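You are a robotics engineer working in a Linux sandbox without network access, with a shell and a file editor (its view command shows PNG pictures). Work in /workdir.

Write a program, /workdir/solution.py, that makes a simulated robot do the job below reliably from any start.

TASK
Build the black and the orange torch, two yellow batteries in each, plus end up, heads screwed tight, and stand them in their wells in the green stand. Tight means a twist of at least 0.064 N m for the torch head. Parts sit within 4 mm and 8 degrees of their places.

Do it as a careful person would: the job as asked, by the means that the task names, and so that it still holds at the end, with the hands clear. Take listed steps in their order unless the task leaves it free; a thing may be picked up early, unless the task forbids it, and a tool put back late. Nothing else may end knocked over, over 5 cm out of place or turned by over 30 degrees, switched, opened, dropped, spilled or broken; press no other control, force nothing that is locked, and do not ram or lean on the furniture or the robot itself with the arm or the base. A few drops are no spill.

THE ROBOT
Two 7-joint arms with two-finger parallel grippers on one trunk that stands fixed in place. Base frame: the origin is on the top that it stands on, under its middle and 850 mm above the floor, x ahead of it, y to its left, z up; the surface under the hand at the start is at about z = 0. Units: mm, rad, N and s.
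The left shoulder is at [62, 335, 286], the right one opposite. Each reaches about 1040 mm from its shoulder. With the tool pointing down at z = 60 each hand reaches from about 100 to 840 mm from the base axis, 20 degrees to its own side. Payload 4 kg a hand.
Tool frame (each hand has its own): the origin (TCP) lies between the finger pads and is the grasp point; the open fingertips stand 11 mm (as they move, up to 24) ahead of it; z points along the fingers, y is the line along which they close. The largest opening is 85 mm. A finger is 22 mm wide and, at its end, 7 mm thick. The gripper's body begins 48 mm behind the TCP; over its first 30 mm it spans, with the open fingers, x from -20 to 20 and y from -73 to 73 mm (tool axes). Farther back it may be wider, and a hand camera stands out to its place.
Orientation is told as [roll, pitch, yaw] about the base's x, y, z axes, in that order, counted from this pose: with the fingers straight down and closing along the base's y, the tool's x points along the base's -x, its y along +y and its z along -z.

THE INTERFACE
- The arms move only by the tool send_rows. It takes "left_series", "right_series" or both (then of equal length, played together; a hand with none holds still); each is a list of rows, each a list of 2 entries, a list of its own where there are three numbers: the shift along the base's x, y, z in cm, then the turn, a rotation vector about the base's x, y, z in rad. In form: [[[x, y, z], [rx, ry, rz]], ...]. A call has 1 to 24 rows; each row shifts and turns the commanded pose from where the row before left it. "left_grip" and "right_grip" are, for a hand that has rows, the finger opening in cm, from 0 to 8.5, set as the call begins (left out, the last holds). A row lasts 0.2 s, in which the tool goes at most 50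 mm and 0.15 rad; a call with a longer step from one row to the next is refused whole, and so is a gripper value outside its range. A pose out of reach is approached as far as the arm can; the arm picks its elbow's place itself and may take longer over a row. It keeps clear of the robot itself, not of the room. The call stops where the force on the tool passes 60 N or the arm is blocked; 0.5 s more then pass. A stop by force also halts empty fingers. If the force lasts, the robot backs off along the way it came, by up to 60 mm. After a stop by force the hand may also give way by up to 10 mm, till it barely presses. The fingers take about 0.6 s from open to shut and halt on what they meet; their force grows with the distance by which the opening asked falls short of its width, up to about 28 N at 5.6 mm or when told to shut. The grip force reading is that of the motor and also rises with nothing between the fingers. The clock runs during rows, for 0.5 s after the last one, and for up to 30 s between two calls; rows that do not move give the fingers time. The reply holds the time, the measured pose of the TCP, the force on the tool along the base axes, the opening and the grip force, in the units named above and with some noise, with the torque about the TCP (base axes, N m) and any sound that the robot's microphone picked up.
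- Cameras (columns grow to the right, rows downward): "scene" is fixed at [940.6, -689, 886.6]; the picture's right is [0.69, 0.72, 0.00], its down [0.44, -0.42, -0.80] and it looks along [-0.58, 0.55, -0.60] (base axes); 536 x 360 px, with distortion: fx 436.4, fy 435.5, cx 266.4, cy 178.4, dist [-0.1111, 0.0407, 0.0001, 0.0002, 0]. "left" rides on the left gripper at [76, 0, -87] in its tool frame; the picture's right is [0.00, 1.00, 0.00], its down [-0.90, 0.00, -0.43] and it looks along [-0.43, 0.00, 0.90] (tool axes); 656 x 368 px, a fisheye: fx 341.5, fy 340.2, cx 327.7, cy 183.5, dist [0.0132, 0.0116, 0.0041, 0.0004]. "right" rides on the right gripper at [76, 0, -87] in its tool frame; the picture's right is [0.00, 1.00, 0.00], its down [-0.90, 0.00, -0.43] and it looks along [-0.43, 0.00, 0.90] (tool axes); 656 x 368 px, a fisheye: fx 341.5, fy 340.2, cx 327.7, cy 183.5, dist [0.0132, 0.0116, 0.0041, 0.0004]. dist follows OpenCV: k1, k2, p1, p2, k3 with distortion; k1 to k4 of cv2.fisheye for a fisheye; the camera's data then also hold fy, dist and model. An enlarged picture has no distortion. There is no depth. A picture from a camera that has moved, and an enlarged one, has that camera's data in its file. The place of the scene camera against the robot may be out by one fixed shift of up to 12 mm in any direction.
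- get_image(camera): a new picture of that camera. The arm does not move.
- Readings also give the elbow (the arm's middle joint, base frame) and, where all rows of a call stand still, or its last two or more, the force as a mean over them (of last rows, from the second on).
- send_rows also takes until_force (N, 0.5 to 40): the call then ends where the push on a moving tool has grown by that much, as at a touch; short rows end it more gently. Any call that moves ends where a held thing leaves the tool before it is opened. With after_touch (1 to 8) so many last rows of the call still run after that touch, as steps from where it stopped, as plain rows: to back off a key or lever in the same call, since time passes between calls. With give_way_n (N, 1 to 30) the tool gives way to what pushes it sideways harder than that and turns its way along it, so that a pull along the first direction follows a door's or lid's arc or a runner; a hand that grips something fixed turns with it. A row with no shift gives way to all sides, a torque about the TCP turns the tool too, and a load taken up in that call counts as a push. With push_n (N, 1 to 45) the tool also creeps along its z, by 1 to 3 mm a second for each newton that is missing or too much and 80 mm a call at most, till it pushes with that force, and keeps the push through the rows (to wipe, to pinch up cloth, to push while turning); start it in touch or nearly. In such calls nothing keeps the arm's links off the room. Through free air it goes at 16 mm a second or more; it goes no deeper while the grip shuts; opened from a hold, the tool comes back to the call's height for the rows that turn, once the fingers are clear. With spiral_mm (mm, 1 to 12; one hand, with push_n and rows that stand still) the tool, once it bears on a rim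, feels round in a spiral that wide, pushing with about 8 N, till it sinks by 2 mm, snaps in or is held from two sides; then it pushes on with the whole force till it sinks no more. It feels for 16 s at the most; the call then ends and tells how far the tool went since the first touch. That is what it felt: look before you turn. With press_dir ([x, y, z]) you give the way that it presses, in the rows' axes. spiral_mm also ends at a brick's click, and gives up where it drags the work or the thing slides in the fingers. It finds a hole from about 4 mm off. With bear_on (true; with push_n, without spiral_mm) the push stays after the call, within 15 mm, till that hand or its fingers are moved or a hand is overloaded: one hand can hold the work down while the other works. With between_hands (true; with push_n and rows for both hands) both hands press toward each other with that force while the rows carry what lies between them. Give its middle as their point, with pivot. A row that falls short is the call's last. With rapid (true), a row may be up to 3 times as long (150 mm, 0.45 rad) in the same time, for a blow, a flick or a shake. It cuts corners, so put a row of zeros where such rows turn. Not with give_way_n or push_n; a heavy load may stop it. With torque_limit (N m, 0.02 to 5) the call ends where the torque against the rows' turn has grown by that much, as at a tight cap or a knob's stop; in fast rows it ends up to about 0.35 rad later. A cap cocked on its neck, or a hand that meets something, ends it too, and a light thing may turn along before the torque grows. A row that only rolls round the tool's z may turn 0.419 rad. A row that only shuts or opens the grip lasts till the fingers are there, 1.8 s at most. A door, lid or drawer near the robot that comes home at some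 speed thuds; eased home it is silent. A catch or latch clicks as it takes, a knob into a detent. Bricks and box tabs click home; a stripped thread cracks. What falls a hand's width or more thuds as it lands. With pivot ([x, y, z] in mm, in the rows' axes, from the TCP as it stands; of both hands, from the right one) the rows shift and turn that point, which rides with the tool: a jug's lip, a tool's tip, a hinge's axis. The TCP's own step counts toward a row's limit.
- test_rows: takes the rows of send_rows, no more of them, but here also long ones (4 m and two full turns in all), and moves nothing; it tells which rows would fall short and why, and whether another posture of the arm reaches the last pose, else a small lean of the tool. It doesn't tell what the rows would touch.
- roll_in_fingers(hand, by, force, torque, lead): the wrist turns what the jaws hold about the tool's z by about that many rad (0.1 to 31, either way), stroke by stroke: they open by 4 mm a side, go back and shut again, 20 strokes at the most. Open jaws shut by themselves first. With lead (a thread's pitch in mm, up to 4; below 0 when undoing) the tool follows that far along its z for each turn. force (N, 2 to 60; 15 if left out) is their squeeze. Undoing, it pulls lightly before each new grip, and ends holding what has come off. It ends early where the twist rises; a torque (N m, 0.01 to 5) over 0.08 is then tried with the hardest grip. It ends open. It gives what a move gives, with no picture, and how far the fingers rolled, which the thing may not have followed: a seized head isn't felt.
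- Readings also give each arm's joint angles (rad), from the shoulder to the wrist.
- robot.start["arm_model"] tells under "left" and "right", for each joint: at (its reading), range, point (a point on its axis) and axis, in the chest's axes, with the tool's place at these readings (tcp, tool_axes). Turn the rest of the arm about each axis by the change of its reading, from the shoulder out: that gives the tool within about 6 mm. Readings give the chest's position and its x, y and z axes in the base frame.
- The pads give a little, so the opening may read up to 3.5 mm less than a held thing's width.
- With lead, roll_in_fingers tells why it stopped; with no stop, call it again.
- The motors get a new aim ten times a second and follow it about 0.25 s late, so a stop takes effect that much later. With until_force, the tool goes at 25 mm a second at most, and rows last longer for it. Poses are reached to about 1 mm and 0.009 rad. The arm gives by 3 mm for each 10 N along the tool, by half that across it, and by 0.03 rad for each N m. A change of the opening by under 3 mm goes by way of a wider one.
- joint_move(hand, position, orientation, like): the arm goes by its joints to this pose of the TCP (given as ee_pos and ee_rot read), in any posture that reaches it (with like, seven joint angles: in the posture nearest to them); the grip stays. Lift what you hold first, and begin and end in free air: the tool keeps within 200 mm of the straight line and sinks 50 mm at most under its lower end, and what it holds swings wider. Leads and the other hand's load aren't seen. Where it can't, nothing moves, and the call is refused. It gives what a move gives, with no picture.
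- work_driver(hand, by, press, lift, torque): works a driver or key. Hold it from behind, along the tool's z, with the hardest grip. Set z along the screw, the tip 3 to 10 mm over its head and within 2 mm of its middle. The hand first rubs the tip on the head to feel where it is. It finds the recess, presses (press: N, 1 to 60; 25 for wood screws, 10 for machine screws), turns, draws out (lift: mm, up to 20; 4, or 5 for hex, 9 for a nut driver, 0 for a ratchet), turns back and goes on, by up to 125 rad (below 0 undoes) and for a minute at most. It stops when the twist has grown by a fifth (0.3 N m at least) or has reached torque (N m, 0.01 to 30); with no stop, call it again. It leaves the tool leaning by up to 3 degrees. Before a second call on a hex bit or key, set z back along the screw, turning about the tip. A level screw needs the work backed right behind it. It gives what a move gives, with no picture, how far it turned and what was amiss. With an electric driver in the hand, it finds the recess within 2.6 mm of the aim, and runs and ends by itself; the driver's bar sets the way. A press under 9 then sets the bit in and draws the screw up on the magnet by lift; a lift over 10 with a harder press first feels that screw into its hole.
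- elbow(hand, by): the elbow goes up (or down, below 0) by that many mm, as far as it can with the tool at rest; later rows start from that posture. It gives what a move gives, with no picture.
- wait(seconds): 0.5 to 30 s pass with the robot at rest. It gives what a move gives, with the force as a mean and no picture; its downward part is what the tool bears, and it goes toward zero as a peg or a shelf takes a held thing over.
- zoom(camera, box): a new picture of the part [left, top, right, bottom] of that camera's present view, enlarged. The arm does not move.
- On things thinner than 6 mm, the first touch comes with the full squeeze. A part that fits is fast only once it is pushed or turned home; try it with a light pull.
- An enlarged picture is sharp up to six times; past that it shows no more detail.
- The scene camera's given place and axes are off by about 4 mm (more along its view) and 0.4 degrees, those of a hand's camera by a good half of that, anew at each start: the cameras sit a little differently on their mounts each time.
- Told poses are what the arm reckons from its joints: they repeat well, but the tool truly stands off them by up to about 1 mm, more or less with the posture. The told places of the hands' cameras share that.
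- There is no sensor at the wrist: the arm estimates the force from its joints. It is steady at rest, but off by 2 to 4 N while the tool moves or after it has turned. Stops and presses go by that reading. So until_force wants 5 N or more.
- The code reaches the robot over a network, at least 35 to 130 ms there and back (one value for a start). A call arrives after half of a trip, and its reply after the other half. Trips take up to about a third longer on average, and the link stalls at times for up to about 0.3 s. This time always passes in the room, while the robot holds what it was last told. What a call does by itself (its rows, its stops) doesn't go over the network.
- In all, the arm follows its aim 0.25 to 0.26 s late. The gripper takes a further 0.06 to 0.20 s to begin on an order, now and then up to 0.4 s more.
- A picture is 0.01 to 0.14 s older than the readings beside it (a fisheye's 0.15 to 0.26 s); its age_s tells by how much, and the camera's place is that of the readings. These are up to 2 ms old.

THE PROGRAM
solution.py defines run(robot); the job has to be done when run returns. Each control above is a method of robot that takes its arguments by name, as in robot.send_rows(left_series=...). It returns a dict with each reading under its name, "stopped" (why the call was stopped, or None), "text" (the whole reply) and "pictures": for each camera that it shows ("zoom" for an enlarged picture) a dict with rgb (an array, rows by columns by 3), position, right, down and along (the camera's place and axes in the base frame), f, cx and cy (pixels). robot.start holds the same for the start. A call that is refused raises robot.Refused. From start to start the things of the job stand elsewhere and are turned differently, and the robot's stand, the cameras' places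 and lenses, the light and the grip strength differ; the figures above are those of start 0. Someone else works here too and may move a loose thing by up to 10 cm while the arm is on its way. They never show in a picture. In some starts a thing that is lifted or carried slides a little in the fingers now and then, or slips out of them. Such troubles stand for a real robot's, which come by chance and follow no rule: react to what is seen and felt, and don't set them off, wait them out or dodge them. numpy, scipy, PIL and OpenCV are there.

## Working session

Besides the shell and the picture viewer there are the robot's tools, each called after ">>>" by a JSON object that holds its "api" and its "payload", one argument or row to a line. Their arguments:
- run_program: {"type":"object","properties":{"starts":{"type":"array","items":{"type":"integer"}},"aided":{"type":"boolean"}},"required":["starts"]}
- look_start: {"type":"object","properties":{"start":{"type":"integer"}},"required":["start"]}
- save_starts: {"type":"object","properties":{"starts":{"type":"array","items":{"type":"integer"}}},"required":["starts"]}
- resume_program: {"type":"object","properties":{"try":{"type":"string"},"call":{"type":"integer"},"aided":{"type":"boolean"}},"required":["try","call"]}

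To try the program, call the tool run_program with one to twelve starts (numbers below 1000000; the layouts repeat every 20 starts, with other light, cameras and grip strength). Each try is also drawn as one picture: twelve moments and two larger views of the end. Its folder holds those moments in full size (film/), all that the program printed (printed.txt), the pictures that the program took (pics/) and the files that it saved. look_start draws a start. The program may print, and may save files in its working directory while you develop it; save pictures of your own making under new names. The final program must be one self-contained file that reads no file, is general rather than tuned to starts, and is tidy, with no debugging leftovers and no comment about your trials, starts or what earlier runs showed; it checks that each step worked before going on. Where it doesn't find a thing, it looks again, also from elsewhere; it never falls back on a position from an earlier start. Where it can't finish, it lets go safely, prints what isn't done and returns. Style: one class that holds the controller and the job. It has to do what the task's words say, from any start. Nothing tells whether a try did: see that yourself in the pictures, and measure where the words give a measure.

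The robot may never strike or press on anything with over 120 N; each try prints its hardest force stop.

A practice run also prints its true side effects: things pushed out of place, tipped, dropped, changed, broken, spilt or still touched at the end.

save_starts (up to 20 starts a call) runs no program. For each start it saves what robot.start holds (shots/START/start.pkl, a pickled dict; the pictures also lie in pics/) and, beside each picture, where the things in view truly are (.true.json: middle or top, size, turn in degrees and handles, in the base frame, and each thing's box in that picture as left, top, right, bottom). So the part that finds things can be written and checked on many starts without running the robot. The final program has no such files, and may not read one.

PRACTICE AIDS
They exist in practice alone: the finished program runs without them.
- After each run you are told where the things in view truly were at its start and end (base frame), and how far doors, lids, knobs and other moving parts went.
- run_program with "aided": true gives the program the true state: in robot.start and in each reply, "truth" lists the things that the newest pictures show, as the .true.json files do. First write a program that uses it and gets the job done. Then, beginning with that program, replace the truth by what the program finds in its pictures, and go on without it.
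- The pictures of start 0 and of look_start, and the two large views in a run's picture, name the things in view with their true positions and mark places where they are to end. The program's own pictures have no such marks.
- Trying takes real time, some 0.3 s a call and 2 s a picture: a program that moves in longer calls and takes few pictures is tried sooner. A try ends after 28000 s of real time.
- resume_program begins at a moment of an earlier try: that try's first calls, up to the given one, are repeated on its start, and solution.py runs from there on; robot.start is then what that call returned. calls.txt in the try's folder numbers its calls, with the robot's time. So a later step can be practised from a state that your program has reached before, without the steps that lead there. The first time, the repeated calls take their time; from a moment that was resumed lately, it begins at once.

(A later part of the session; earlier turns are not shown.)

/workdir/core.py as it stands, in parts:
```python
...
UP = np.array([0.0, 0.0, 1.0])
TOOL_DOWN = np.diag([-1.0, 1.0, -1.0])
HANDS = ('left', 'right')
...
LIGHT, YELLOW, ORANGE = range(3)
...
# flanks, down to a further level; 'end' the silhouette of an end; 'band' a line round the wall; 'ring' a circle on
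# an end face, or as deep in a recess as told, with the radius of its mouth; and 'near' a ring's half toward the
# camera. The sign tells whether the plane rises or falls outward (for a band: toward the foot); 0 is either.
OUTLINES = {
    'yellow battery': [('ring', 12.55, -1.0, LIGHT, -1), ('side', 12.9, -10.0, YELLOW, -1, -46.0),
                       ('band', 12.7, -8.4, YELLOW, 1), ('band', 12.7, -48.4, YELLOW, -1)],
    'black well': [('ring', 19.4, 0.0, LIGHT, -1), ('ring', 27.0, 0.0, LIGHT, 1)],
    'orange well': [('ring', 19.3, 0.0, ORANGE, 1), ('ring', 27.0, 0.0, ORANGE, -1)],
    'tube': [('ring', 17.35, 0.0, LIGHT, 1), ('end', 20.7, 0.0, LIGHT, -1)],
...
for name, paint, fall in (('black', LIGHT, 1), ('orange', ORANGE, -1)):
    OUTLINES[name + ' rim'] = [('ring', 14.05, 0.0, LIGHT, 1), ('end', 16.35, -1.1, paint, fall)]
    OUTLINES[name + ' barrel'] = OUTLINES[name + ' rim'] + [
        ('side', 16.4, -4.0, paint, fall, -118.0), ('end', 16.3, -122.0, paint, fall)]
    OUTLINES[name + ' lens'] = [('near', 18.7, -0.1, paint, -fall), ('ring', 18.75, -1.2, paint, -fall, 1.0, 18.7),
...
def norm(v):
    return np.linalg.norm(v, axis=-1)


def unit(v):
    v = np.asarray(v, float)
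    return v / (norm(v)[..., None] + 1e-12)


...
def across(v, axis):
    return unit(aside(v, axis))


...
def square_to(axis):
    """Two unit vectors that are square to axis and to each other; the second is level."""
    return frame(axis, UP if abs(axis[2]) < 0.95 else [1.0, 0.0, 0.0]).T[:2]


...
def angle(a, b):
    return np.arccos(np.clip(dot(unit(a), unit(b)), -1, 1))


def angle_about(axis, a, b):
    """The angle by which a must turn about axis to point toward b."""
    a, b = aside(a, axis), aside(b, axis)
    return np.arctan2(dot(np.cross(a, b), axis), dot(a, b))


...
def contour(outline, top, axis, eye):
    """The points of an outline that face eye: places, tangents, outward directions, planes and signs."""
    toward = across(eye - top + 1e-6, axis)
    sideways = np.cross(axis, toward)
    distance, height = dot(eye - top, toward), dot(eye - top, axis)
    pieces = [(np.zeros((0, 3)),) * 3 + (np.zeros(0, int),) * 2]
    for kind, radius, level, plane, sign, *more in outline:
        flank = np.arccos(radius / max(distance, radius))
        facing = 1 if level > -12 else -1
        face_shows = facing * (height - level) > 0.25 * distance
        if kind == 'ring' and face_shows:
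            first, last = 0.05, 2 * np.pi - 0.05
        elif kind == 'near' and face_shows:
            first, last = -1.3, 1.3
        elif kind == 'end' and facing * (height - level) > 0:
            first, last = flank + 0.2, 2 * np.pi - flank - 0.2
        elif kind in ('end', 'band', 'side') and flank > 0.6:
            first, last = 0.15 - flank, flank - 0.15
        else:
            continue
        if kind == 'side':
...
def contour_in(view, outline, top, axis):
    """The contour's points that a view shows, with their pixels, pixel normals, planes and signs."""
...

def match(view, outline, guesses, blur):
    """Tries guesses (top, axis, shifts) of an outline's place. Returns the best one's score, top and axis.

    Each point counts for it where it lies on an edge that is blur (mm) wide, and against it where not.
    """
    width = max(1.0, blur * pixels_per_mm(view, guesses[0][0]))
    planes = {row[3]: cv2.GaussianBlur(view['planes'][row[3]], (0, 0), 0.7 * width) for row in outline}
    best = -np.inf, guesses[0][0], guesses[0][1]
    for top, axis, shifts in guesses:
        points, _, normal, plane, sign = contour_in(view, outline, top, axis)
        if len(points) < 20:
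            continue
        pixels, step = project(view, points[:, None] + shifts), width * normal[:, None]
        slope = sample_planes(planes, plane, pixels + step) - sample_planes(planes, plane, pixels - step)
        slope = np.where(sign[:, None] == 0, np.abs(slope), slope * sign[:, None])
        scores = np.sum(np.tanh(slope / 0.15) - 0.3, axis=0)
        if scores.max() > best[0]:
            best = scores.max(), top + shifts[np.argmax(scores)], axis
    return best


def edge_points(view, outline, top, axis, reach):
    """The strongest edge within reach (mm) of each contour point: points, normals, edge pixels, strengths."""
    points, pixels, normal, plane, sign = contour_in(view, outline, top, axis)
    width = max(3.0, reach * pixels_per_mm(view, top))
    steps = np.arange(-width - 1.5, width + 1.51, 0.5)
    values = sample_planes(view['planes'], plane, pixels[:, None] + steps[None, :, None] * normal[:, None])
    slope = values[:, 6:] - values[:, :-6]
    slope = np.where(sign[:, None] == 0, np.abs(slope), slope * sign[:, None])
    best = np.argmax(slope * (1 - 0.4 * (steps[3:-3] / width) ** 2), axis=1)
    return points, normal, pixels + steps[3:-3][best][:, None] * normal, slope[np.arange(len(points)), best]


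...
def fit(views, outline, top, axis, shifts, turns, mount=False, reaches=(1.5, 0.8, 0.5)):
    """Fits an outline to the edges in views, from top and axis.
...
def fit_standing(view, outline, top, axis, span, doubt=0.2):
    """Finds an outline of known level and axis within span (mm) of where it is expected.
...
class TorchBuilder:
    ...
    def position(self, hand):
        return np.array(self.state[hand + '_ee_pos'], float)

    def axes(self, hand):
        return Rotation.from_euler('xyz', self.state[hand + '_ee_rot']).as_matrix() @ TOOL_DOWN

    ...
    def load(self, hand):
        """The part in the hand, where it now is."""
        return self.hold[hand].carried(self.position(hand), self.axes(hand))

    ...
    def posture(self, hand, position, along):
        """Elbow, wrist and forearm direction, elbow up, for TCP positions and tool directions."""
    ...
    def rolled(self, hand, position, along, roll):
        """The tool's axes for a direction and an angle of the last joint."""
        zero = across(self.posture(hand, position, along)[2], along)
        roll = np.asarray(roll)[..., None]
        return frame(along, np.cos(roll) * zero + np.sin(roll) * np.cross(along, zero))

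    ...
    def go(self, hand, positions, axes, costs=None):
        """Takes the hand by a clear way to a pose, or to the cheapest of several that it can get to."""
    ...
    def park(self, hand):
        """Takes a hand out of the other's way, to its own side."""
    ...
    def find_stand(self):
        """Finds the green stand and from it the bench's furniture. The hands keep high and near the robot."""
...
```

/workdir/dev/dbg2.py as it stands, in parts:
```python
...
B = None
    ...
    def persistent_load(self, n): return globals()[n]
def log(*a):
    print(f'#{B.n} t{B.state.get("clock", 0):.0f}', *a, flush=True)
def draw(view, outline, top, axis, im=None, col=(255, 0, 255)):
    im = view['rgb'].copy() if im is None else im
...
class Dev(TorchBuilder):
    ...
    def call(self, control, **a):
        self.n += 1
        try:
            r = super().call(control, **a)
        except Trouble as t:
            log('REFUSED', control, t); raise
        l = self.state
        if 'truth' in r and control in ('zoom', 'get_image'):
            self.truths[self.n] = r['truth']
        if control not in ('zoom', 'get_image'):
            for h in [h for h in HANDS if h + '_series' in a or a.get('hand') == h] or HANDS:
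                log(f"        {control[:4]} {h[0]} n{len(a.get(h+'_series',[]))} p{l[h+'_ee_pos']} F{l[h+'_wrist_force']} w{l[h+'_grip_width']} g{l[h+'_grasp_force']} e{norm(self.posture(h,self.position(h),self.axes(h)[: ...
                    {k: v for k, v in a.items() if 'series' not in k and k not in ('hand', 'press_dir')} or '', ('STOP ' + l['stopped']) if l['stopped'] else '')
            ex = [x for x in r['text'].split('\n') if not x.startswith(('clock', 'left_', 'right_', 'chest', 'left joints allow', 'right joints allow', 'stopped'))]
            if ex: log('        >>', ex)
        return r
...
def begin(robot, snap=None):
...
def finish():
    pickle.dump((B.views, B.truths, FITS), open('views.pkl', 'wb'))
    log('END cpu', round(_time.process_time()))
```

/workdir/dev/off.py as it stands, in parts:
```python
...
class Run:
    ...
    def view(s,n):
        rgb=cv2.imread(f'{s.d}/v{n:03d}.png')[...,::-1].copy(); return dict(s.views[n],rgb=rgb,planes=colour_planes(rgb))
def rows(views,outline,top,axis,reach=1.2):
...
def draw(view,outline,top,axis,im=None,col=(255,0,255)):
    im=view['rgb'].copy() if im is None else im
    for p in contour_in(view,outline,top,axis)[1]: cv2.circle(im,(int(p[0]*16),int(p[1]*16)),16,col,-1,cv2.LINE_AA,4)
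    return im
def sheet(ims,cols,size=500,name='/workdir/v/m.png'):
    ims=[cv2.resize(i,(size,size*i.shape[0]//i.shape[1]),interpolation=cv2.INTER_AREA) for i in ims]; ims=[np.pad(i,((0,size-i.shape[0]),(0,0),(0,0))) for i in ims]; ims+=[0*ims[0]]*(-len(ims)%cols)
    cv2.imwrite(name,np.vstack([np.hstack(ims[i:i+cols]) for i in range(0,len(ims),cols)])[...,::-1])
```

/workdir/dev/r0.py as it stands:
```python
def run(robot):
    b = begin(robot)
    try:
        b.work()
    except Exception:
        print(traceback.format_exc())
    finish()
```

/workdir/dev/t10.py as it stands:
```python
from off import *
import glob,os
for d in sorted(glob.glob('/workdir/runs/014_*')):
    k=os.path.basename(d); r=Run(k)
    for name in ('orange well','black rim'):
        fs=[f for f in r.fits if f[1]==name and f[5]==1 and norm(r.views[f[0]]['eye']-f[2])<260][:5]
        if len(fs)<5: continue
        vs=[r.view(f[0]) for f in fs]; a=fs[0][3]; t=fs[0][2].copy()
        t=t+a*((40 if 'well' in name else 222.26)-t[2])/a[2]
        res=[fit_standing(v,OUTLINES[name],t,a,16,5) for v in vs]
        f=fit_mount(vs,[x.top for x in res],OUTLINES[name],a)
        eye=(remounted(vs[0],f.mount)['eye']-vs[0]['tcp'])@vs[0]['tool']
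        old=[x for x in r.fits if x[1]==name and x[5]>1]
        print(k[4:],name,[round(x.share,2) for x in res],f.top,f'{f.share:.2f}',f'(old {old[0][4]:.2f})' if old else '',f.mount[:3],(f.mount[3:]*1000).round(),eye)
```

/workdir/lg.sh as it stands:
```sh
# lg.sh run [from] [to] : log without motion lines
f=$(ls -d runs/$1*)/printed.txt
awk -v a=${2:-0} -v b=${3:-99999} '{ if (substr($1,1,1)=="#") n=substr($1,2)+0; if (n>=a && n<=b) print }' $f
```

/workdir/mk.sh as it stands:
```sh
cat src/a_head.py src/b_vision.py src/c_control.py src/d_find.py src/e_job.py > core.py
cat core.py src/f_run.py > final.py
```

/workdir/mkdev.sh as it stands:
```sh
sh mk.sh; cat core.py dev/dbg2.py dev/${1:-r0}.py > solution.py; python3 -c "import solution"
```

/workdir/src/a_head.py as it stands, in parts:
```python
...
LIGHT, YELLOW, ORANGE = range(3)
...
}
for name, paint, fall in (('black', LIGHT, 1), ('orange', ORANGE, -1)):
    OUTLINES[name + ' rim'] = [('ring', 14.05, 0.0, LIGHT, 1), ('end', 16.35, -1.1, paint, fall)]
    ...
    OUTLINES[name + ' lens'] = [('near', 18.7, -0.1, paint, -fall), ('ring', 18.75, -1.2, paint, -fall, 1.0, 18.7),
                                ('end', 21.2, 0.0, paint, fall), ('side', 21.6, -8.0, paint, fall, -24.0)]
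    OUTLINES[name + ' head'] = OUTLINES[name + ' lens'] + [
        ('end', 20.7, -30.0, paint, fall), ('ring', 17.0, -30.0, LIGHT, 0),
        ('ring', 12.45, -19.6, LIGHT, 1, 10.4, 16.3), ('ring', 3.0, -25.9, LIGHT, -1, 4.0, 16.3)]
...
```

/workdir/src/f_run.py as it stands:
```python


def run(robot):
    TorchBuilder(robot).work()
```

```bash
cd /workdir && python3 - <<'E'
p='src/a_head.py'; s=open(p).read()
s=s.replace("""# an end face, or as deep in a recess as told, with the radius of its mouth; and 'near' a ring's half toward the
# camera. The sign tells whether the plane rises or falls outward (for a band: toward the foot); 0 is either.""",
"""# an end face, or as deep in a recess as told, with the radius of its mouth; 'near' a ring's half toward the camera;
# and 'hint' such a half of the tube round the part, which helps to find it but not to measure it. The sign tells
# whether the plane rises or falls outward (for a band: toward the foot); 0 is either.""")
s=s.replace("""    OUTLINES[name + ' rim'] = [('ring', 14.05, 0.0, LIGHT, 1), ('end', 16.35, -1.1, paint, fall)]
    OUTLINES[name + ' barrel'] = OUTLINES[name + ' rim'] + [
""","""    OUTLINES[name + ' rim'] = [('ring', 14.05, 0.0, LIGHT, 1), ('end', 16.35, -1.1, paint, fall),
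                               ('hint', 17.35, -14.0, LIGHT, 1)]
    OUTLINES[name + ' barrel'] = OUTLINES[name + ' rim'][:2] + [
""")
open(p,'w').write(s)
p='src/b_vision.py'; s=open(p).read()
s=s.replace("facing = 1 if level > -12 else -1","facing = 1 if level > -15 else -1")
s=s.replace("elif kind == 'near' and face_shows:","elif kind in ('near', 'hint') and face_shows:")
s=s.replace("""    points, pixels, normal, plane, sign = contour_in(view, outline, top, axis)
    width = max(3.0""","""    points, pixels, normal, plane, sign = contour_in(view, [row for row in outline if row[0] != 'hint'], top, axis)
    width = max(3.0""")
s=s.replace("scores = np.sum(np.tanh(slope / 0.15) - 0.3, axis=0)","scores = np.sum(np.maximum(np.tanh(slope / SOFT), FLOOR) - 0.3, axis=0)")
s=s.replace("def match(","SOFT, FLOOR = 0.15, -1\ndef match(")
open(p,'w').write(s)
E
sh mk.sh; cat > dev/reg2.py <<'E'
from off import *
import core
ref=[x for x in pickle.load(open('/workdir/dev/reg.pkl','rb')) if x[5]>.72 and '49' not in x[0]]
runs={}
rng=np.random.default_rng(0)
data=[]
for k,n,name,t,a,sh,c in ref:
    r=runs.setdefault(k,Run(k)) if k not in runs else runs[k]
    data.append((k,n,name,r.view(n),t,a,sh,rng.uniform(-5,5,2)@square_to(a)))
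for soft,floor in ((.15,-1),(.15,-.3),(.15,0),(.08,-.3),(.08,0)):
    core.SOFT,core.FLOOR=soft,floor; bad=[];errs=[]
    for k,n,name,v,t,a,sh,off in data:
        f=fit_standing(v,OUTLINES[name],t+off,a,14); errs.append(norm(f.top-t))
        if errs[-1]>.4: bad.append(f'{k[-2:]}#{n} {name} {errs[-1]:.1f} {f.share:.2f}/{sh:.2f}')
    print(soft,floor,len(data),np.mean(errs).round(3),bad,flush=True)
E
cd dev; time python3 reg2.py; python3 t10.py | grep 'start49' | cut -c1-250
```

```text
0.15 -1 183 0.025 ['46#138 black lens 3.5 0.35/0.82']
0.15 -0.3 183 0.025 ['46#138 black lens 3.5 0.36/0.82']
0.15 0 183 0.025 ['46#138 black lens 3.5 0.35/0.82']
0.08 -0.3 183 0.037 ['46#138 black lens 3.5 0.35/0.82', '47#138 black lens 2.1 0.51/0.73']
0.08 0 183 0.025 ['46#138 black lens 3.5 0.35/0.82']
start49 orange well [np.float64(1.0), np.float64(1.0), np.float64(1.0), np.float64(1.0), np.float64(1.0)] [ 395.03 -166.65   39.99] 0.87 (old 0.87) [-0.81 -1.42 -4.62] [-8.  9.  0.] [ 75.19  -0.42 -91.12]
start49 black rim [np.float64(0.96), np.float64(0.96), np.float64(0.93), np.float64(0.95), np.float64(0.8)] [342.21 363.3  222.48] 0.73 (old 0.42) [ 0.29 -0.41 -6.32] [-6. -1. -0.] [ 75.89  -2.41 -91.92]
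real	0m42.468s
user	0m39.047s
sys	0m3.588s
```

```bash
cd /workdir/dev && cat > t11.py <<'E'
from off import *
ims=[]
for k,n,t in (('014_start46',138,[342.5,260.84,241.5]),('014_start45',144,[344.61,260.54,241.3])):
    r=Run(k); v=r.view(n); a=[f for f in r.fits if f[0]==n][0][3]; o=OUTLINES['black lens']; t=np.array(t); pl=square_to(a)
    f=fit([v],o,t,a,np.vstack([20*pl,.2*a]),.002*pl); print(f.top,f.share,rows([v],o,f.top,a))
    g=fit_standing(v,o,t,a,14); print(g.top,g.share)
    for row in o[:3]:
        print(row[0],[round(match(v,[row],[(p,a,np.zeros((1,3)))],b)[0]) for p in (f.top,g.top) for b in (1.2,.5)])
    ims+=[draw(v,o,f.top,a), np.dstack([np.clip((v['planes'][0]-1.6)*200,0,255).astype(np.uint8)]*3)]
sheet(ims,2,600)
E
python3 t11.py
```

```text
[342.18 260.82 241.55] 0.31221719457013575 near18.7@-0.1: n37 -0.04 ±0.45 s0.13 | ring18.75@-1.2: n89 +0.03 ±0.65 s0.12 | end21.2@0.0: n95 +0.22 ±0.45 s0.02 | side21.6@-8.0: n0 
[340.93 260.15 241.53] 0.3438914027149321
near [16, 7, 13, 3]
ring [35, 7, 37, 10]
end [-68, -49, -53, -37]
[344.1  260.16 241.1 ] 0.8642533936651584 near18.7@-0.1: n37 -0.09 ±0.07 s0.12 | ring18.75@-1.2: n89 -0.22 ±0.07 s0.14 | end21.2@0.0: n95 -0.16 ±0.13 s0.05 | side21.6@-8.0: n0 
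[340.45 260.   241.53] 0.33031674208144796
near [18, 15, 11, 0]
ring [40, 32, 36, 9]
end [-74, -57, -48, -32]
```

View /workdir/v/m.png

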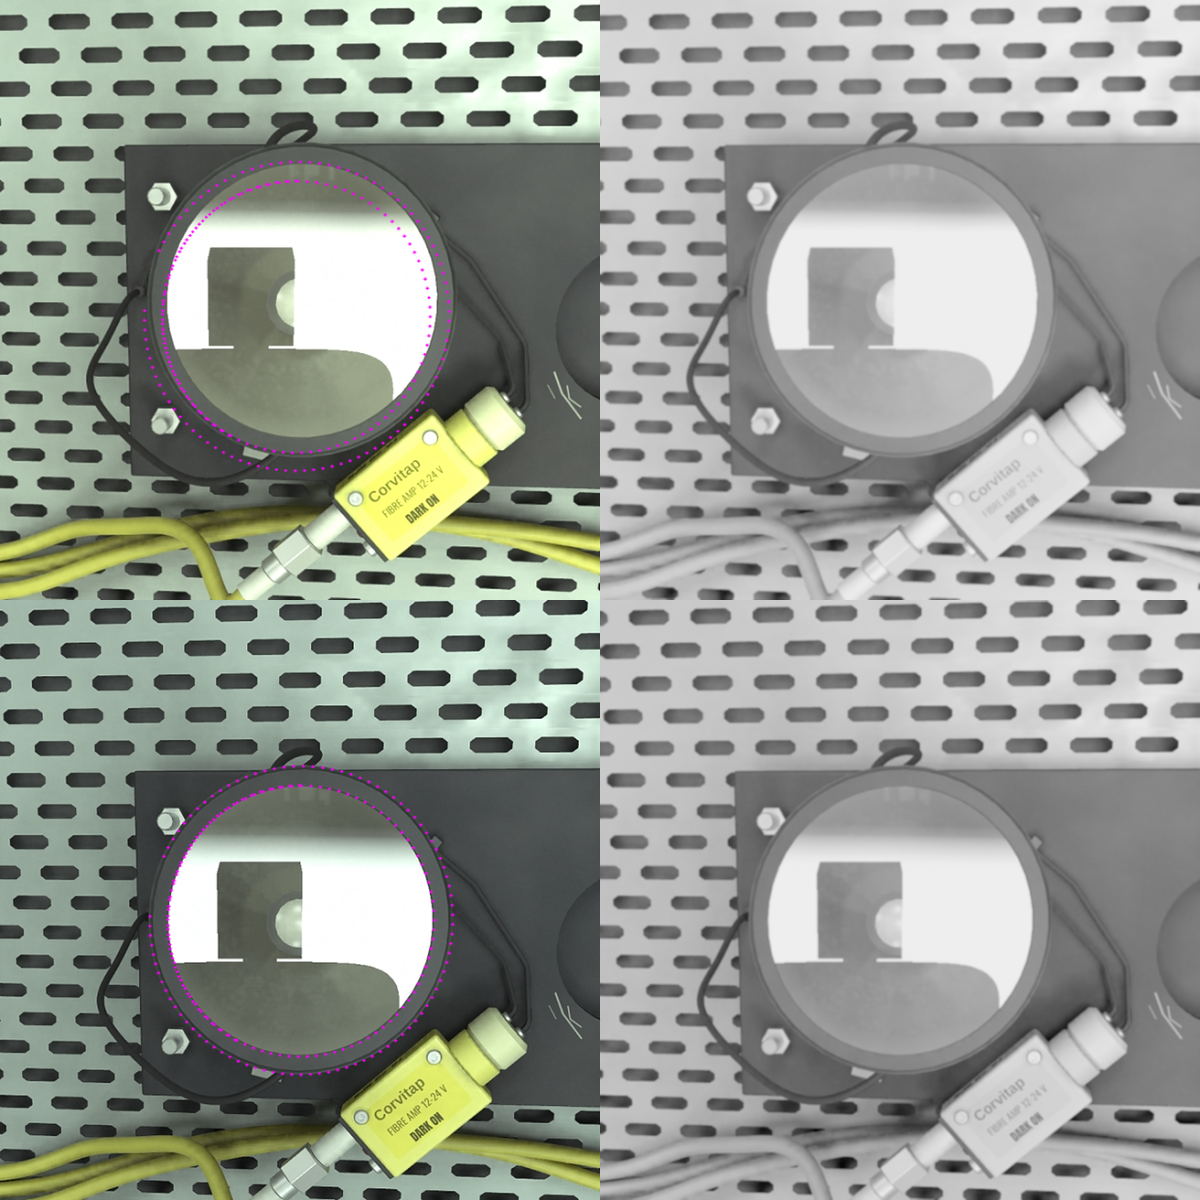

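```bash
cd /workdir && python3 - <<'E'
p='src/a_head.py'; s=open(p).read()
s=s.replace("for name, paint, fall in (('black', LIGHT, 1), ('orange', ORANGE, -1)):","for name, paint, fall, border in (('black', LIGHT, 1, 0), ('orange', ORANGE, -1, -1)):")
s=s.replace("('end', 21.2, 0.0, paint, fall), ('side', 21.6, -8.0, paint, fall, -24.0)]","('end', 21.2, 0.0, paint, border), ('side', 21.6, -8.0, paint, border, -24.0)]")
s=s.replace("('end', 20.7, -30.0, paint, fall), ('ring', 17.0","('end', 20.7, -30.0, paint, border), ('ring', 17.0")
open(p,'w').write(s)
E
sh mk.sh; cd dev; sed -i 's/for soft,floor in .*/for soft,floor in ((.15,-1),(.15,-.3)):/' reg2.py; python3 reg2.py; python3 t11.py | grep -v '^[nre]'
```

```text
0.15 -1 183 0.011 []
0.15 -0.3 183 0.011 []
[342.04 261.11 241.55] 0.4434389140271493 near18.7@-0.1: n37 -0.23 ±0.52 s0.14 | ring18.75@-1.2: n89 -0.10 ±0.58 s0.12 | end21.2@0.0: n95 +0.03 ±0.45 s0.12 | side21.6@-8.0: n0 
[344.39 260.11 241.28] 0.995475113122172
[344.1  260.16 241.13] 0.8461538461538461 near18.7@-0.1: n37 -0.09 ±0.07 s0.12 | ring18.75@-1.2: n89 -0.22 ±0.07 s0.14 | end21.2@0.0: n95 -0.48 ±0.20 s0.17 | side21.6@-8.0: n0 
[344.11 260.16 241.29] 0.8235294117647058
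```

```bash
cd /workdir && sed -i '/^SOFT, FLOOR/d; s/np.maximum(np.tanh(slope \/ SOFT), FLOOR)/np.tanh(slope \/ 0.15)/' src/b_vision.py && sh mk.sh && python3 - <<'E'
import pickle,numpy as np
np.set_printoptions(precision=3,suppress=True,linewidth=160)
s=pickle.load(open('shots/0/start.pkl','rb'))
for h in ('left','right'):
    m=s['arm_model'][h]
    for k,v in m.items(): print(h,k,np.array(v).tolist() if k!='x' else v)
E
sed -n 1,60p dev/mock.py
```

```text
left at [0.42254, 0.19897, -0.30194, 1.5132, 0.06039, 1.43728, 2.41554]
left range [[-3.05433, 3.05433], [-2.19911, 2.19911], [-3.05433, 3.05433], [0.03491, 2.53073], [-3.05433, 3.05433], [-2.04204, 2.04204], [-3.05433, 3.05433]]
left point [[60.0, 330.0, -128.3], [62.2, 334.9, 0.0], [102.8, 323.7, 206.3], [136.5, 301.8, 412.9], [286.7, 159.8, 385.7], [365.1, 89.9, 371.7], [365.2, 89.8, 204.3]]
left axis [[0.0, 0.0, -1.0], [0.41, 0.9121, 0.0], [0.1803, -0.0811, 0.9803], [0.6573, 0.7513, -0.0588], [0.7409, -0.6585, -0.132], [0.6644, 0.7473, 0.0011], [0.0015, 0.0001, -1.0]]
left slides [False, False, False, False, False, False, False]
left tcp [365.5, 89.8, 62.2]
left tool_axes [[-1.0, 0.0007, -0.0015], [0.0007, 1.0, 0.0001], [0.0015, 0.0001, -1.0]]
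right at [-0.27925, 0.31241, -0.93619, 1.43833, 0.25045, 1.51652, 2.49477]
right range [[-3.05433, 3.05433], [-2.19911, 2.19911], [-3.05433, 3.05433], [0.03491, 2.53073], [-3.05433, 3.05433], [-2.04204, 2.04204], [-3.05433, 3.05433]]
right point [[60.0, -330.0, -128.3], [58.5, -335.2, 0.0], [118.9, -359.1, 200.2], [177.4, -372.0, 402.0], [339.8, -241.5, 392.1], [424.1, -177.6, 386.3], [423.9, -177.5, 218.9]]
right axis [[0.0, 0.0, 1.0], [0.2756, 0.9613, 0.0], [-0.2955, 0.0847, -0.9516], [-0.5732, 0.7811, 0.2475], [-0.7966, -0.602, 0.0549], [-0.6029, 0.7978, 0.0001], [0.0006, 0.0003, 1.0]]
right slides [False, False, False, False, False, False, False]
right tcp [423.8, -177.6, 76.8]
right tool_axes [[-1.0, -0.0003, 0.0006], [-0.0003, 1.0, -0.0003], [-0.0006, -0.0003, -1.0]]
"""kinematic stand-in: checks that the planners find ways on all layouts"""
import sys,pickle,json,time; sys.path.insert(0,'.')
from core import *
import core,warnings; warnings.simplefilter('ignore')
def truth(s):
    seen={}
    for c in ['scene','left','right']:
        for t in json.load(open(f'shots/{s}/pics/000_{c}.true.json'))['things']:
            seen[(t['name'],tuple(t.get('centre',[])))]=t
    return list(seen.values())
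OFF=[(0,0),(50,-100),(50,-150),(0,0),(50,-50),(0,0),(0,0),(50,-100),(0,0),(0,100),(50,50),(0,0),(50,-50),(50,-50),(0,-50),(50,0),(50,-100),(50,-100),(50,-50),(0,0)]
class Rob:
    Refused=ValueError
    def __init__(s,n): s.start=pickle.load(open(f'shots/{n}/start.pkl','rb')); s.t=0; s.n=0
    def send_rows(s,**a):
        b=s.b; out={'stopped':None}; s.n+=1
        for h in HANDS:
            if h+'_series' not in a: continue
            p,R=b.position(h),b.axes(h); q=b.present_roll(h)
            for sh,ro in a[h+'_series']:
                assert norm(np.array(sh))<=5 and norm(np.array(ro))<=.15,(sh,ro)
                p=p+np.array(sh)*10; R=turn(ro)@R; s.t+=.2
                r=b.roll(h,p,R); q=r+2*np.pi*np.round((q-r)/2/np.pi)
                m=b.reach_margin(h,p,R)
                if s.n>4 and (m<-8 or abs(q)>2.95): print('   !! reach',h,p.round(),round(m),round(q,2))
            s.t+=.6
            out[h+'_ee_pos']=p; out[h+'_ee_rot']=Rotation.from_matrix(R@TOOL_DOWN.T).as_euler('xyz')
            out[h+'_joint angles']=[0]*6+[q*b.roll_sign[h]]; out[h+'_elbow']=b.posture(h,p,R[:,2])[0]
            if h+'_grip' in a: out[h+'_grip_width']=a[h+'_grip']*10; s.t+=.8
        return out
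    def roll_in_fingers(s,**a):
        s.k=getattr(s,'k',0)+1; s.t+=20
        return {'fingers rolled':5.6 if s.k%2 else .03,'stopped':'twist'}
    def wait(s,**a): return {'stopped':None}
class M(TorchBuilder):
    log=True
    def __init__(s,n,rng=None):
        r=Rob(n); super().__init__(r); r.b=s; s.n=n; s.rng=rng; s.carries=0; s.notes=[]
    def spot_wells(s,c):
        o=np.array([*OFF[s.n],0]); return np.array([395.5,-268,40])+o,np.array([395.5,-184,40])+o
    def search(s,wanted):
        T=truth(s.n); it=s.lookouts(None); [next(it) for _ in range(4)]
        bs=[t['centre'] for t in T if t['name']=='long life battery']
        while len(bs)<4: bs.append([150,60*len(bs)-120,25]); s.notes.append('fake battery')
        for p in wanted:
            if p.kind=='battery': c=bs.pop()
            elif p.kind=='barrel': c=([t['centre'] for t in T if t['name']=='torch barrel' and t['tilt']<3]+[[200,-50,0]])[0]
            else: c=([t['centre'] for t in T if t['name']=='torch head' and t['centre'][2]<20]+[[150,-150,0]])[0]
            p.top=np.array([c[0],c[1],p.length],float)
    def close_up(s,*a): return None
    def examine(s,h,p):
        if p.kind=='barrel' and p.key is None: p.key=around(UP,12)[s.n%12]
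    def gauge(s,h): return True
    def count_batteries(s,barrel):
        s.vantage(barrel.top,barrel.axis[None],170); barrel.cnt=getattr(barrel,'cnt',0)+1; return barrel.cnt
    def calibrate(s,hand,name,top,axis):
        try: super().calibrate(hand,name,top,axis)
        except (TypeError,AttributeError): pass
        return Fit(top,axis,1,100,None),[None]
    def take(s,h,part,pose):
```

```bash
cd /workdir && python3 - <<'E'
p='dev/dbg2.py'; s=open(p).read()
s=s.replace('''def log(*a):
    print(f'#{B.n} t{B.state.get("clock", 0):.0f}', *a, flush=True)
''','''_print = print; _LOG = []; _SAID = []
def _write(*a):
    if not _LOG: _LOG.append(open('log.txt', 'w'))
    _print(*a, file=_LOG[0], flush=True)
def print(*a):
    _write(*a); _SAID.append(f'#{B.n} ' + ' '.join(map(str, a))[:400])
def log(*a):
    _write(f'#{B.n} t{B.state.get("clock", 0):.0f}', *a)
''')
s=s.replace("""    log('END cpu', round(_time.process_time()))""","""    log('END cpu', round(_time.process_time()))
    _print('\\n'.join(x[:90] if len(_SAID) > 4 and 'Traceback' not in x else x for x in (_SAID if len(_SAID) < 9 else _SAID[:5] + _SAID[-3:])))""")
s=s.replace("""            if ex: log('        >>', ex)""","""            ex = [x for x in ex if not x.startswith('hardest')]
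            if ex: log('        >>', ex)
            if any('leant' in x or 'struck' in x for x in ex): print(ex)""")
s=s.replace("""if len(a.get(h+'_series',[]))>9 else ''}""","""if len(a.get(h+'_series',[0]*9))>3 else ''}""")
s=s.replace("k not in ('hand', 'press_dir')","k not in ('hand', 'press_dir', 'position', 'orientation', 'like')")
s=s.replace("print(traceback.format_exc())","_write(traceback.format_exc()); _print(traceback.format_exc()[-900:])")
open(p,'w').write(s)
E
sed -i 's#/printed.txt#/log.txt#' lg.sh; sed -i 's#^awk#[ -f $f ] || f=$(dirname $f)/printed.txt\nawk#' lg.sh
cat > dev/r1.py <<'E'
def ideal(b, hand, position, axes):
    along, sign = axes[:, 2], b.roll_sign[hand]
    elbow, wrist, fore = b.posture(hand, position, along)
    upper, out = unit(elbow - b.shoulder[hand]), across(wrist - b.shoulder[hand], UP)
    twist = angle_about(fore, np.cross(upper, fore), np.cross(fore, along))
    return np.array([-sign * np.arctan2(out[1], out[0]), np.arctan2(upper @ out, upper[2]), 0, angle(upper, fore),
                     sign * twist, angle(fore, along), sign * b.roll(hand, position, axes)])
def run(robot):
    b = begin(robot)
    def reset(h, p=None, a=None):
        p = b.position(h) if p is None else p; a = b.axes(h) if a is None else a
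        like = ideal(b, h, p, a)
        log('like', like)
        try:
            r = b.call('joint_move', hand=h, position=p.tolist(), orientation=Rotation.from_matrix(a @ TOOL_DOWN).as_euler('xyz').tolist(), like=like.tolist())
            log('   got', np.array(b.state[h + '_joint angles']), 'miss', b.position(h) - p, Rotation.from_matrix(a @ b.axes(h).T).magnitude().round(4))
        except Trouble as t: pass
    try:
        for h in HANDS: reset(h)
        b.find_stand()
        for h in HANDS: reset(h)
        b.park('right')
        reset('right')
        top, axis = b.tube.top + 14 * b.tube.axis, b.tube.axis
        for i, (roll, height) in enumerate(((-2.3, 120), (-1.9, 50), (-0.5, 50), (0.9, 50), (2.3, 35), (0, 50))):
            p = top + height * axis
            b.go('left', p, b.rolled('left', p, -axis, roll))
            if i % 2: b.call('elbow', hand='left', by=200)
            reset('left')
        log('pure roll')
        for k in range(2):
            b.call('send_rows', left_series=[[[0, 0, 0], (b.axes('left')[:, 2] * 0.4).tolist()]] * 4)
        log('joint moves')
        for p, roll in (([250, 100, 330.], 0), ([250, -150, 300.], -2), ([200, -50, 150.], 1), ([200, 250, 330.], 0)):
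            p = np.array(p); reset('left', p, b.rolled('left', p, -UP, roll))
    except Exception:
        _print(traceback.format_exc())
    finish()
E
sh mkdev.sh r1
```

```text
(no output)
```

>>> {"api": "run_program", "payload": {
  "starts": [50],
  "aided": true
}}

```text
start 50: the program ran to its end; ended at 4 s after 1 calls; force stops 0; side effects: none; picture: runs/015_start50/film.png
truly, at the start (base frame, mm): torch barrel middle [388.0, 320.0, 162.0], turned -81.0 degrees; long life battery middle [45.0, 73.0, 25.0], turned 19.0 degrees; long life battery middle [90.0, -32.0, 25.0], turned 17.0 degrees; torch barrel middle [202.0, 95.0, 61.0], turned 53.0 degrees; long life battery middle [103.0, -84.0, 25.0], turned -177.0 degrees; long life battery middle [363.0, -27.0, 25.0], turned -121.0 degrees; torch head middle [373.0, 227.0, 51.0], turned -90.0 degrees; torch head middle [276.0, -99.0, 15.0], turned -50.0 degrees; black torch switch middle [370.0, 315.0, 181.0], slid to -0.0 (shut 0.0, open 7.0); optical fibre middle [422.0, 324.0, 97.0]; optical fibre middle [359.0, 359.0, 106.0]; sprung fixture plate middle [374.0, 295.0, 57.0], slid to -0.0 (shut 0.0, open 4.0); torch head middle [550.0, -258.0, 135.0], turned -82.0 degrees; blue torch switch middle [531.0, -260.0, 87.0], slid to 0.0 (shut 0.0, open 7.0); banana plug middle [498.0, 209.0, 6.0], turned -62.0 degrees; optical fibre middle [400.0, 98.0, 60.0]
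truly, at the end (base frame, mm): torch barrel middle [388.0, 320.0, 162.0], turned -81.0 degrees; long life battery middle [45.0, 73.0, 25.0], turned 19.0 degrees; long life battery middle [90.0, -32.0, 25.0], turned 17.0 degrees; torch barrel middle [202.0, 95.0, 61.0], turned 53.0 degrees; long life battery middle [103.0, -84.0, 25.0], turned -177.0 degrees; long life battery middle [363.0, -27.0, 25.0], turned -121.0 degrees; torch head middle [373.0, 227.0, 51.0], turned -90.0 degrees; torch head middle [276.0, -99.0, 15.0], turned -50.0 degrees; black torch switch middle [370.0, 315.0, 181.0], slid to -0.0 (shut 0.0, open 7.0); optical fibre middle [422.0, 324.0, 97.0]; optical fibre middle [359.0, 359.0, 106.0]; sprung fixture plate middle [374.0, 295.0, 57.0], slid to -0.0 (shut 0.0, open 4.0); torch head middle [550.0, -258.0, 135.0], turned -82.0 degrees; blue torch switch middle [531.0, -260.0, 87.0], slid to 0.0 (shut 0.0, open 7.0); banana plug middle [498.0, 209.0, 6.0], turned -62.0 degrees; optical fibre middle [400.0, 98.0, 60.0]
truly, parts that move: black torch switch slides from 0 (shut) to 7 (open) mm: -0 at the start, -0 to -0 on the way, -0 at the end; sprung fixture plate slides from 0 (shut) to 4 (open) mm: -0 at the start, -0 to -0 on the way, -0 at the end; blue torch switch slides from 0 (shut) to 7 (open) mm: 0 at the start, 0 to 0 on the way, 0 at the end
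Traceback (most recent call last):
  File "solution.py", line 1695, in run
    for h in HANDS: reset(h)
                    ~~~~~^^^
  File "solution.py", line 1692, in reset
    log('   got', np.array(b.state[h + '_joint angles']), 'miss', b.position(h) - p, Rotation.from_matrix(a @ b.axes(h).T).magnitude().round(4))
                                                                                     ^^^^^^^^^^^^^^^^^^^^^^^^^^^^^^^^^^^^^^^^^^^^^^^^^^^^^^^
AttributeError: 'float' object has no attribute 'round'
```

```bash
cd /workdir; sh lg.sh 015_start50 | cut -c1-220
```

```text
#0 t0 like [-0.12  0.31  0.    1.42  0.    1.42 -3.02]
#1 t4         join l n0 p[495.6, 384.7, 329.1] F[-1.9, -0.1, -0.7] w85.2 g0.1 e4 q[-0.1, 0.3, 0.0, 1.4, -0.0, 1.4, -3.0]  
#1 t4 END cpu 1
```

```bash
cd /workdir && sed -i 's/Rotation.from_matrix(a @ b.axes(h).T).magnitude().round(4)/round(Rotation.from_matrix(a @ b.axes(h).T).magnitude(), 4)/' dev/r1.py && sh mkdev.sh r1
```

```text
(no output)
```

>>> {"api": "run_program", "payload": {
  "starts": [50],
  "aided": true
}}

```text
start 50: the program ran to its end; ended at 77 s after 31 calls; force stops 0; side effects: none; picture: runs/016_start50/film.png
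truly, at the start (base frame, mm): torch barrel middle [388.0, 320.0, 162.0], turned -81.0 degrees; long life battery middle [45.0, 73.0, 25.0], turned 19.0 degrees; long life battery middle [90.0, -32.0, 25.0], turned 17.0 degrees; torch barrel middle [202.0, 95.0, 61.0], turned 53.0 degrees; long life battery middle [103.0, -84.0, 25.0], turned -177.0 degrees; long life battery middle [363.0, -27.0, 25.0], turned -121.0 degrees; torch head middle [373.0, 227.0, 51.0], turned -90.0 degrees; torch head middle [276.0, -99.0, 15.0], turned -50.0 degrees; black torch switch middle [370.0, 315.0, 181.0], slid to -0.0 (shut 0.0, open 7.0); optical fibre middle [422.0, 324.0, 97.0]; optical fibre middle [359.0, 359.0, 106.0]; sprung fixture plate middle [374.0, 295.0, 57.0], slid to -0.0 (shut 0.0, open 4.0); torch head middle [550.0, -258.0, 135.0], turned -82.0 degrees; blue torch switch middle [531.0, -260.0, 87.0], slid to 0.0 (shut 0.0, open 7.0); banana plug middle [498.0, 209.0, 6.0], turned -62.0 degrees; optical fibre middle [400.0, 98.0, 60.0]
truly, at the end (base frame, mm): torch barrel middle [388.0, 320.0, 162.0], turned -81.0 degrees; long life battery middle [45.0, 73.0, 25.0], turned 19.0 degrees; long life battery middle [90.0, -32.0, 25.0], turned 17.0 degrees; torch barrel middle [202.0, 95.0, 61.0], turned 53.0 degrees; long life battery middle [103.0, -84.0, 25.0], turned -177.0 degrees; long life battery middle [363.0, -27.0, 25.0], turned -121.0 degrees; torch head middle [373.0, 227.0, 51.0], turned -90.0 degrees; torch head middle [276.0, -99.0, 15.0], turned -50.0 degrees; optical fibre middle [359.0, 359.0, 106.0]; orange torch switch middle [217.0, 83.0, 79.0], slid to 0.0 (shut 0.0, open 7.0); tester contact slider middle [280.0, -427.0, 40.0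], slid to 30.0 (shut 0.0, open 30.0); battery test button middle [242.0, -420.0, 26.0], slid to -0.0 (shut 0.0, open 3.0); sprung fixture plate middle [374.0, 295.0, 57.0], slid to -0.0 (shut 0.0, open 4.0); optical fibre middle [422.0, 324.0, 97.0]; battery tester middle [267.0, -385.0, 24.0], turned -90.0 degrees; blackened torch bulb middle [415.0, -400.0, 19.0], turned -90.0 degrees
truly, parts that move: black torch switch slides from 0 (shut) to 7 (open) mm: -0 at the start, -0 to -0 on the way, -0 at the end; sprung fixture plate slides from 0 (shut) to 4 (open) mm: -0 at the start, -0 to -0 on the way, -0 at the end; blue torch switch slides from 0 (shut) to 7 (open) mm: 0 at the start, 0 to 0 on the way, 0 at the end; orange torch switch slides from 0 (shut) to 7 (open) mm: 0 at the start, 0 to 0 on the way, 0 at the end; limit switch roller lever turns from 0 (shut) to 9 (open) degrees: -0 at the start, -0 to -0 on the way, -0 at the end; tester contact slider slides from 0 (shut) to 30 (open) mm: 30 at the start, 30 to 30 on the way, 30 at the end; battery test button slides from 0 (shut) to 3 (open) mm: -0 at the start, -0 to -0 on the way, -0 at the end
```

```bash
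cd /workdir; sh lg.sh 016_start50 | cut -c1-240
```

```text
#0 t0 like [-0.12  0.31  0.    1.42  0.    1.42 -3.02]
#1 t4         join l n0 p[495.6, 384.7, 329.1] F[-1.9, -0.1, -0.7] w85.2 g0.1 e4 q[-0.1, 0.3, 0.0, 1.4, -0.0, 1.4, -3.0]  
#1 t4    got [-0.11  0.31  0.02  1.41 -0.01  1.42 -3.01] miss [0.2 0.2 0.1] 0.0045
#1 t4 like [0.59 0.39 0.   1.11 0.   1.64 2.55]
#2 t5         join r n0 p[455.2, -65.9, 386.8] F[-0.8, -0.5, 0.3] w85.2 g0.0 e13 q[0.5, 0.4, -0.1, 1.1, 0.0, 1.6, 2.5]  
#2 t5    got [ 0.54  0.4  -0.08  1.1   0.03  1.64  2.53] miss [0.1 0.1 0.1] 0.002
#3 t7         send l n7 p[289.3, 384.2, 328.8] F[-1.1, 1.0, 0.6] w85.2 g0.1 e10 q[-0.2, -0.2, 0.1, 1.9, 0.0, 1.4, -2.9]  
#4 t9         send r n6 p[289.4, -66.5, 386.3] F[0.5, 1.0, -1.2] w85.2 g0.0 e11 q[0.7, 0.1, -0.2, 1.5, 0.0, 1.5, 2.3]  
#4 t9 spot_wells right
#6 t9       fit orange well top [ 447.42 -220.98   40.08] axis [-0.  0.  1.] share 1.00 n 219
#6 t9       fit black well top [ 447.4  -136.09   40.07] axis [-0.  0.  1.] share 1.00 n 220
#6 t9  = [[ 447.46 -221.     40.  ] [ 447.44 -136.1    40.  ]]
#6 t9 like [-0.23 -0.17  0.    1.94  0.    1.37 -2.91]
#7 t11         join l n0 p[289.5, 384.1, 328.8] F[-1.2, 0.1, 0.3] w85.2 g0.0 e6 q[-0.2, -0.2, 0.0, 1.9, 0.0, 1.4, -2.9]  
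#7 t11    got [-0.24 -0.17  0.    1.94  0.    1.37 -2.91] miss [ 0.1 -0.1  0.1] 0.0
#7 t11 like [0.86 0.09 0.   1.51 0.   1.54 2.29]
#8 t12         join r n0 p[289.9, -66.1, 386.6] F[0.0, 1.2, -1.4] w85.2 g0.1 e6 q[0.8, 0.1, -0.0, 1.5, 0.0, 1.5, 2.3]  
#8 t12    got [ 0.82  0.09 -0.03  1.51  0.    1.54  2.29] miss [-0.2  0.2  0.2] 0.0
#9 t16         send r n17 p[280.1, -581.0, 300.2] F[0.5, -0.3, -1.6] w85.2 g0.0 e25 q[-0.1, 0.1, 0.9, 1.8, -0.1, 1.3, 2.1]  
#9 t16 like [-0.85  0.08  0.    1.8  -0.    1.26  2.01]
#10 t19         join r n0 p[279.9, -581.2, 300.6] F[0.9, -1.4, -2.6] w85.2 g0.0 e4 q[-0.8, 0.1, 0.0, 1.8, -0.0, 1.3, 2.0]  
#10 t19    got [-0.83  0.08  0.04  1.8  -0.01  1.26  2.01] miss [-0.2 -0.2  0.4] 0.0028
#11 t21         send l n9 p[402.7, 295.5, 340.8] F[-0.9, 2.3, -0.6] w85.2 g0.1 e16 q[0.0, 0.2, -0.2, 1.6, 0.1, 1.5, -2.3]  
#11 t21 like [ 0.19  0.15  0.    1.6   0.1   1.49 -2.3 ]
#12 t23         join l n0 p[402.6, 295.9, 341.1] F[0.3, 1.7, -0.5] w85.2 g0.0 e8 q[0.2, 0.1, -0.0, 1.6, 0.1, 1.5, -2.3]  
#12 t23    got [ 0.16  0.15 -0.04  1.6   0.11  1.49 -2.3 ] miss [-0.1  0.4  0.3] 0.0028
#13 t24         send l n4 p[397.4, 303.7, 271.1] F[0.8, 0.5, 1.2] w85.2 g0.0 e11 q[0.1, 0.2, -0.1, 1.8, 0.1, 1.3, -1.9]  
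#14 t25         elbo l n0 p[397.6, 303.7, 271.7] F[0.6, 0.5, 0.8] w85.2 g0.1 e10 q[0.1, 0.2, -0.1, 1.8, 0.1, 1.3, -1.9] {'by': 200} 
#14 t25         >> ['left hand out of reach, approached as far as the arm can: row 1']
#14 t25 like [ 0.18  0.18  0.    1.79  0.11  1.27 -1.91]
#15 t26         join l n0 p[397.6, 303.7, 271.7] F[-0.1, 0.2, 0.3] w85.2 g0.0 e5 q[0.2, 0.2, 0.0, 1.8, 0.1, 1.3, -1.9]  
#15 t26    got [ 0.17  0.18  0.    1.79  0.11  1.27 -1.9 ] miss [0. 0. 0.] 0.0
#16 t29         send l n12 p[397.6, 305.3, 271.5] F[0.4, 1.9, 1.0] w85.2 g0.1 e16 q[0.0, 0.2, -0.2, 1.8, 0.1, 1.3, -0.5]  
#16 t29 like [ 0.17  0.18  0.    1.79  0.11  1.27 -0.49]
#17 t30         join l n0 p[397.6, 305.0, 271.6] F[0.1, 1.1, 0.5] w85.2 g0.0 e7 q[0.2, 0.2, -0.0, 1.8, 0.1, 1.3, -0.5]  
#17 t30    got [ 0.16  0.18 -0.01  1.79  0.11  1.26 -0.5 ] miss [ 0.  -0.3  0.1] 0.0022
#18 t33         send l n12 p[397.6, 305.5, 271.5] F[0.4, 0.9, 0.2] w85.2 g0.1 e17 q[0.0, 0.2, -0.2, 1.8, 0.1, 1.3, 0.9]  
#19 t34         elbo l n0 p[397.6, 305.4, 271.4] F[1.0, 1.8, -0.1] w85.2 g0.0 e17 q[0.0, 0.2, -0.2, 1.8, 0.1, 1.3, 0.9] {'by': 200} 
#19 t34         >> ['left hand out of reach, approached as far as the arm can: row 1']
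#19 t34 like [0.17 0.18 0.   1.79 0.11 1.27 0.9 ]
#20 t35         join l n0 p[397.6, 305.4, 271.6] F[0.4, 0.6, -0.6] w85.2 g0.0 e8 q[0.1, 0.2, -0.0, 1.8, 0.1, 1.3, 0.9]  
#20 t35    got [ 0.13  0.18 -0.04  1.78  0.12  1.27  0.9 ] miss [0.  0.  0.2] 0.0
#21 t38         send l n12 p[396.4, 306.1, 256.6] F[-0.4, 1.6, -0.5] w85.2 g0.2 e17 q[0.0, 0.2, -0.2, 1.8, 0.1, 1.2, 2.3]  
#21 t38 like [0.17 0.19 0.   1.83 0.11 1.22 2.31]
#22 t39         join l n0 p[396.2, 305.9, 256.9] F[-1.9, 0.9, -0.6] w85.2 g0.2 e8 q[0.1, 0.2, -0.0, 1.8, 0.1, 1.2, 2.3]  
#22 t39    got [ 0.13  0.19 -0.04  1.83  0.12  1.22  2.3 ] miss [-0.2 -0.2  0.3] 0.004
#23 t44         send l n19 p[398.0, 304.6, 271.0] F[-0.7, 0.8, -0.7] w85.2 g0.0 e7 q[0.3, 0.2, 0.2, 1.8, 0.1, 1.3, 0.0]  
#24 t45         elbo l n0 p[397.9, 304.7, 271.2] F[0.3, 0.2, -1.0] w85.2 g0.1 e7 q[0.3, 0.2, 0.2, 1.8, 0.1, 1.3, 0.0] {'by': 200} 
#24 t45         >> ['left hand out of reach, approached as far as the arm can: row 1']
#24 t45 like [ 0.17  0.18  0.    1.79  0.11  1.26 -0.  ]
#25 t46         join l n0 p[397.9, 304.7, 271.1] F[1.0, 1.8, -0.8] w85.2 g0.1 e3 q[0.2, 0.2, 0.0, 1.8, 0.1, 1.3, 0.0]  
#25 t46    got [0.21 0.18 0.04 1.79 0.11 1.26 0.01] miss [ 0.   0.  -0.1] 0.0
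#25 t46 pure roll
#26 t48         send l n4 p[397.5, 305.2, 271.6] F[-1.2, 0.5, -0.6] w85.2 g0.0 e125 q[-0.7, 0.4, -1.2, 1.8, 0.4, 1.4, 1.2]  
#27 t50         send l n4 p[398.2, 304.5, 271.1] F[0.1, -0.4, -0.8] w85.2 g0.0 e259 q[-0.8, 0.7, -1.6, 1.8, 0.7, 1.6, 2.4]  
#27 t50 joint moves
#27 t50 like [ 0.88 -0.02  0.    1.81 -0.    1.36  0.  ]
#28 t58         join l n0 p[250.3, 100.5, 329.9] F[-0.1, 1.5, -0.9] w85.2 g0.1 e3 q[0.7, -0.0, -0.2, 1.8, -0.0, 1.4, 0.0]  
#28 t58    got [ 0.65 -0.02 -0.21  1.8  -0.01  1.35  0.02] miss [ 0.3  0.5 -0.1] 0.0044
#28 t58 like [ 1.19  0.51  0.    1.2  -0.    1.43 -2.  ]
#29 t64         join l n0 p[249.8, -149.9, 299.4] F[1.9, 2.0, -0.3] w85.2 g0.1 e4 q[1.2, 0.5, 0.0, 1.2, -0.0, 1.4, -2.0]  
#29 t64    got [ 1.2   0.51  0.01  1.21 -0.01  1.42 -1.99] miss [-0.2  0.1 -0.6] 0.0042
#29 t64 like [1.22 0.42 0.   1.89 0.   0.84 1.  ]
#30 t74         join l n0 p[199.6, -50.6, 150.5] F[-0.4, 0.4, -0.1] w85.2 g0.1 e13 q[1.2, 0.4, -0.1, 1.9, 0.0, 0.8, 1.0]  
#30 t74    got [ 1.18  0.42 -0.05  1.88  0.03  0.84  0.96] miss [-0.4 -0.6  0.5] 0.0048
#30 t74 like [ 0.52 -0.37  0.    2.06 -0.    1.45  0.  ]
#31 t77         join l n0 p[199.8, 250.2, 330.4] F[0.7, 0.6, 1.0] w85.2 g0.0 e6 q[0.5, -0.4, 0.0, 2.1, 0.0, 1.4, 0.0]  
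#31 t77    got [ 0.52 -0.37  0.01  2.06  0.    1.45  0.02] miss [-0.2  0.2  0.4] 0.0079
#31 t77 END cpu 1
```

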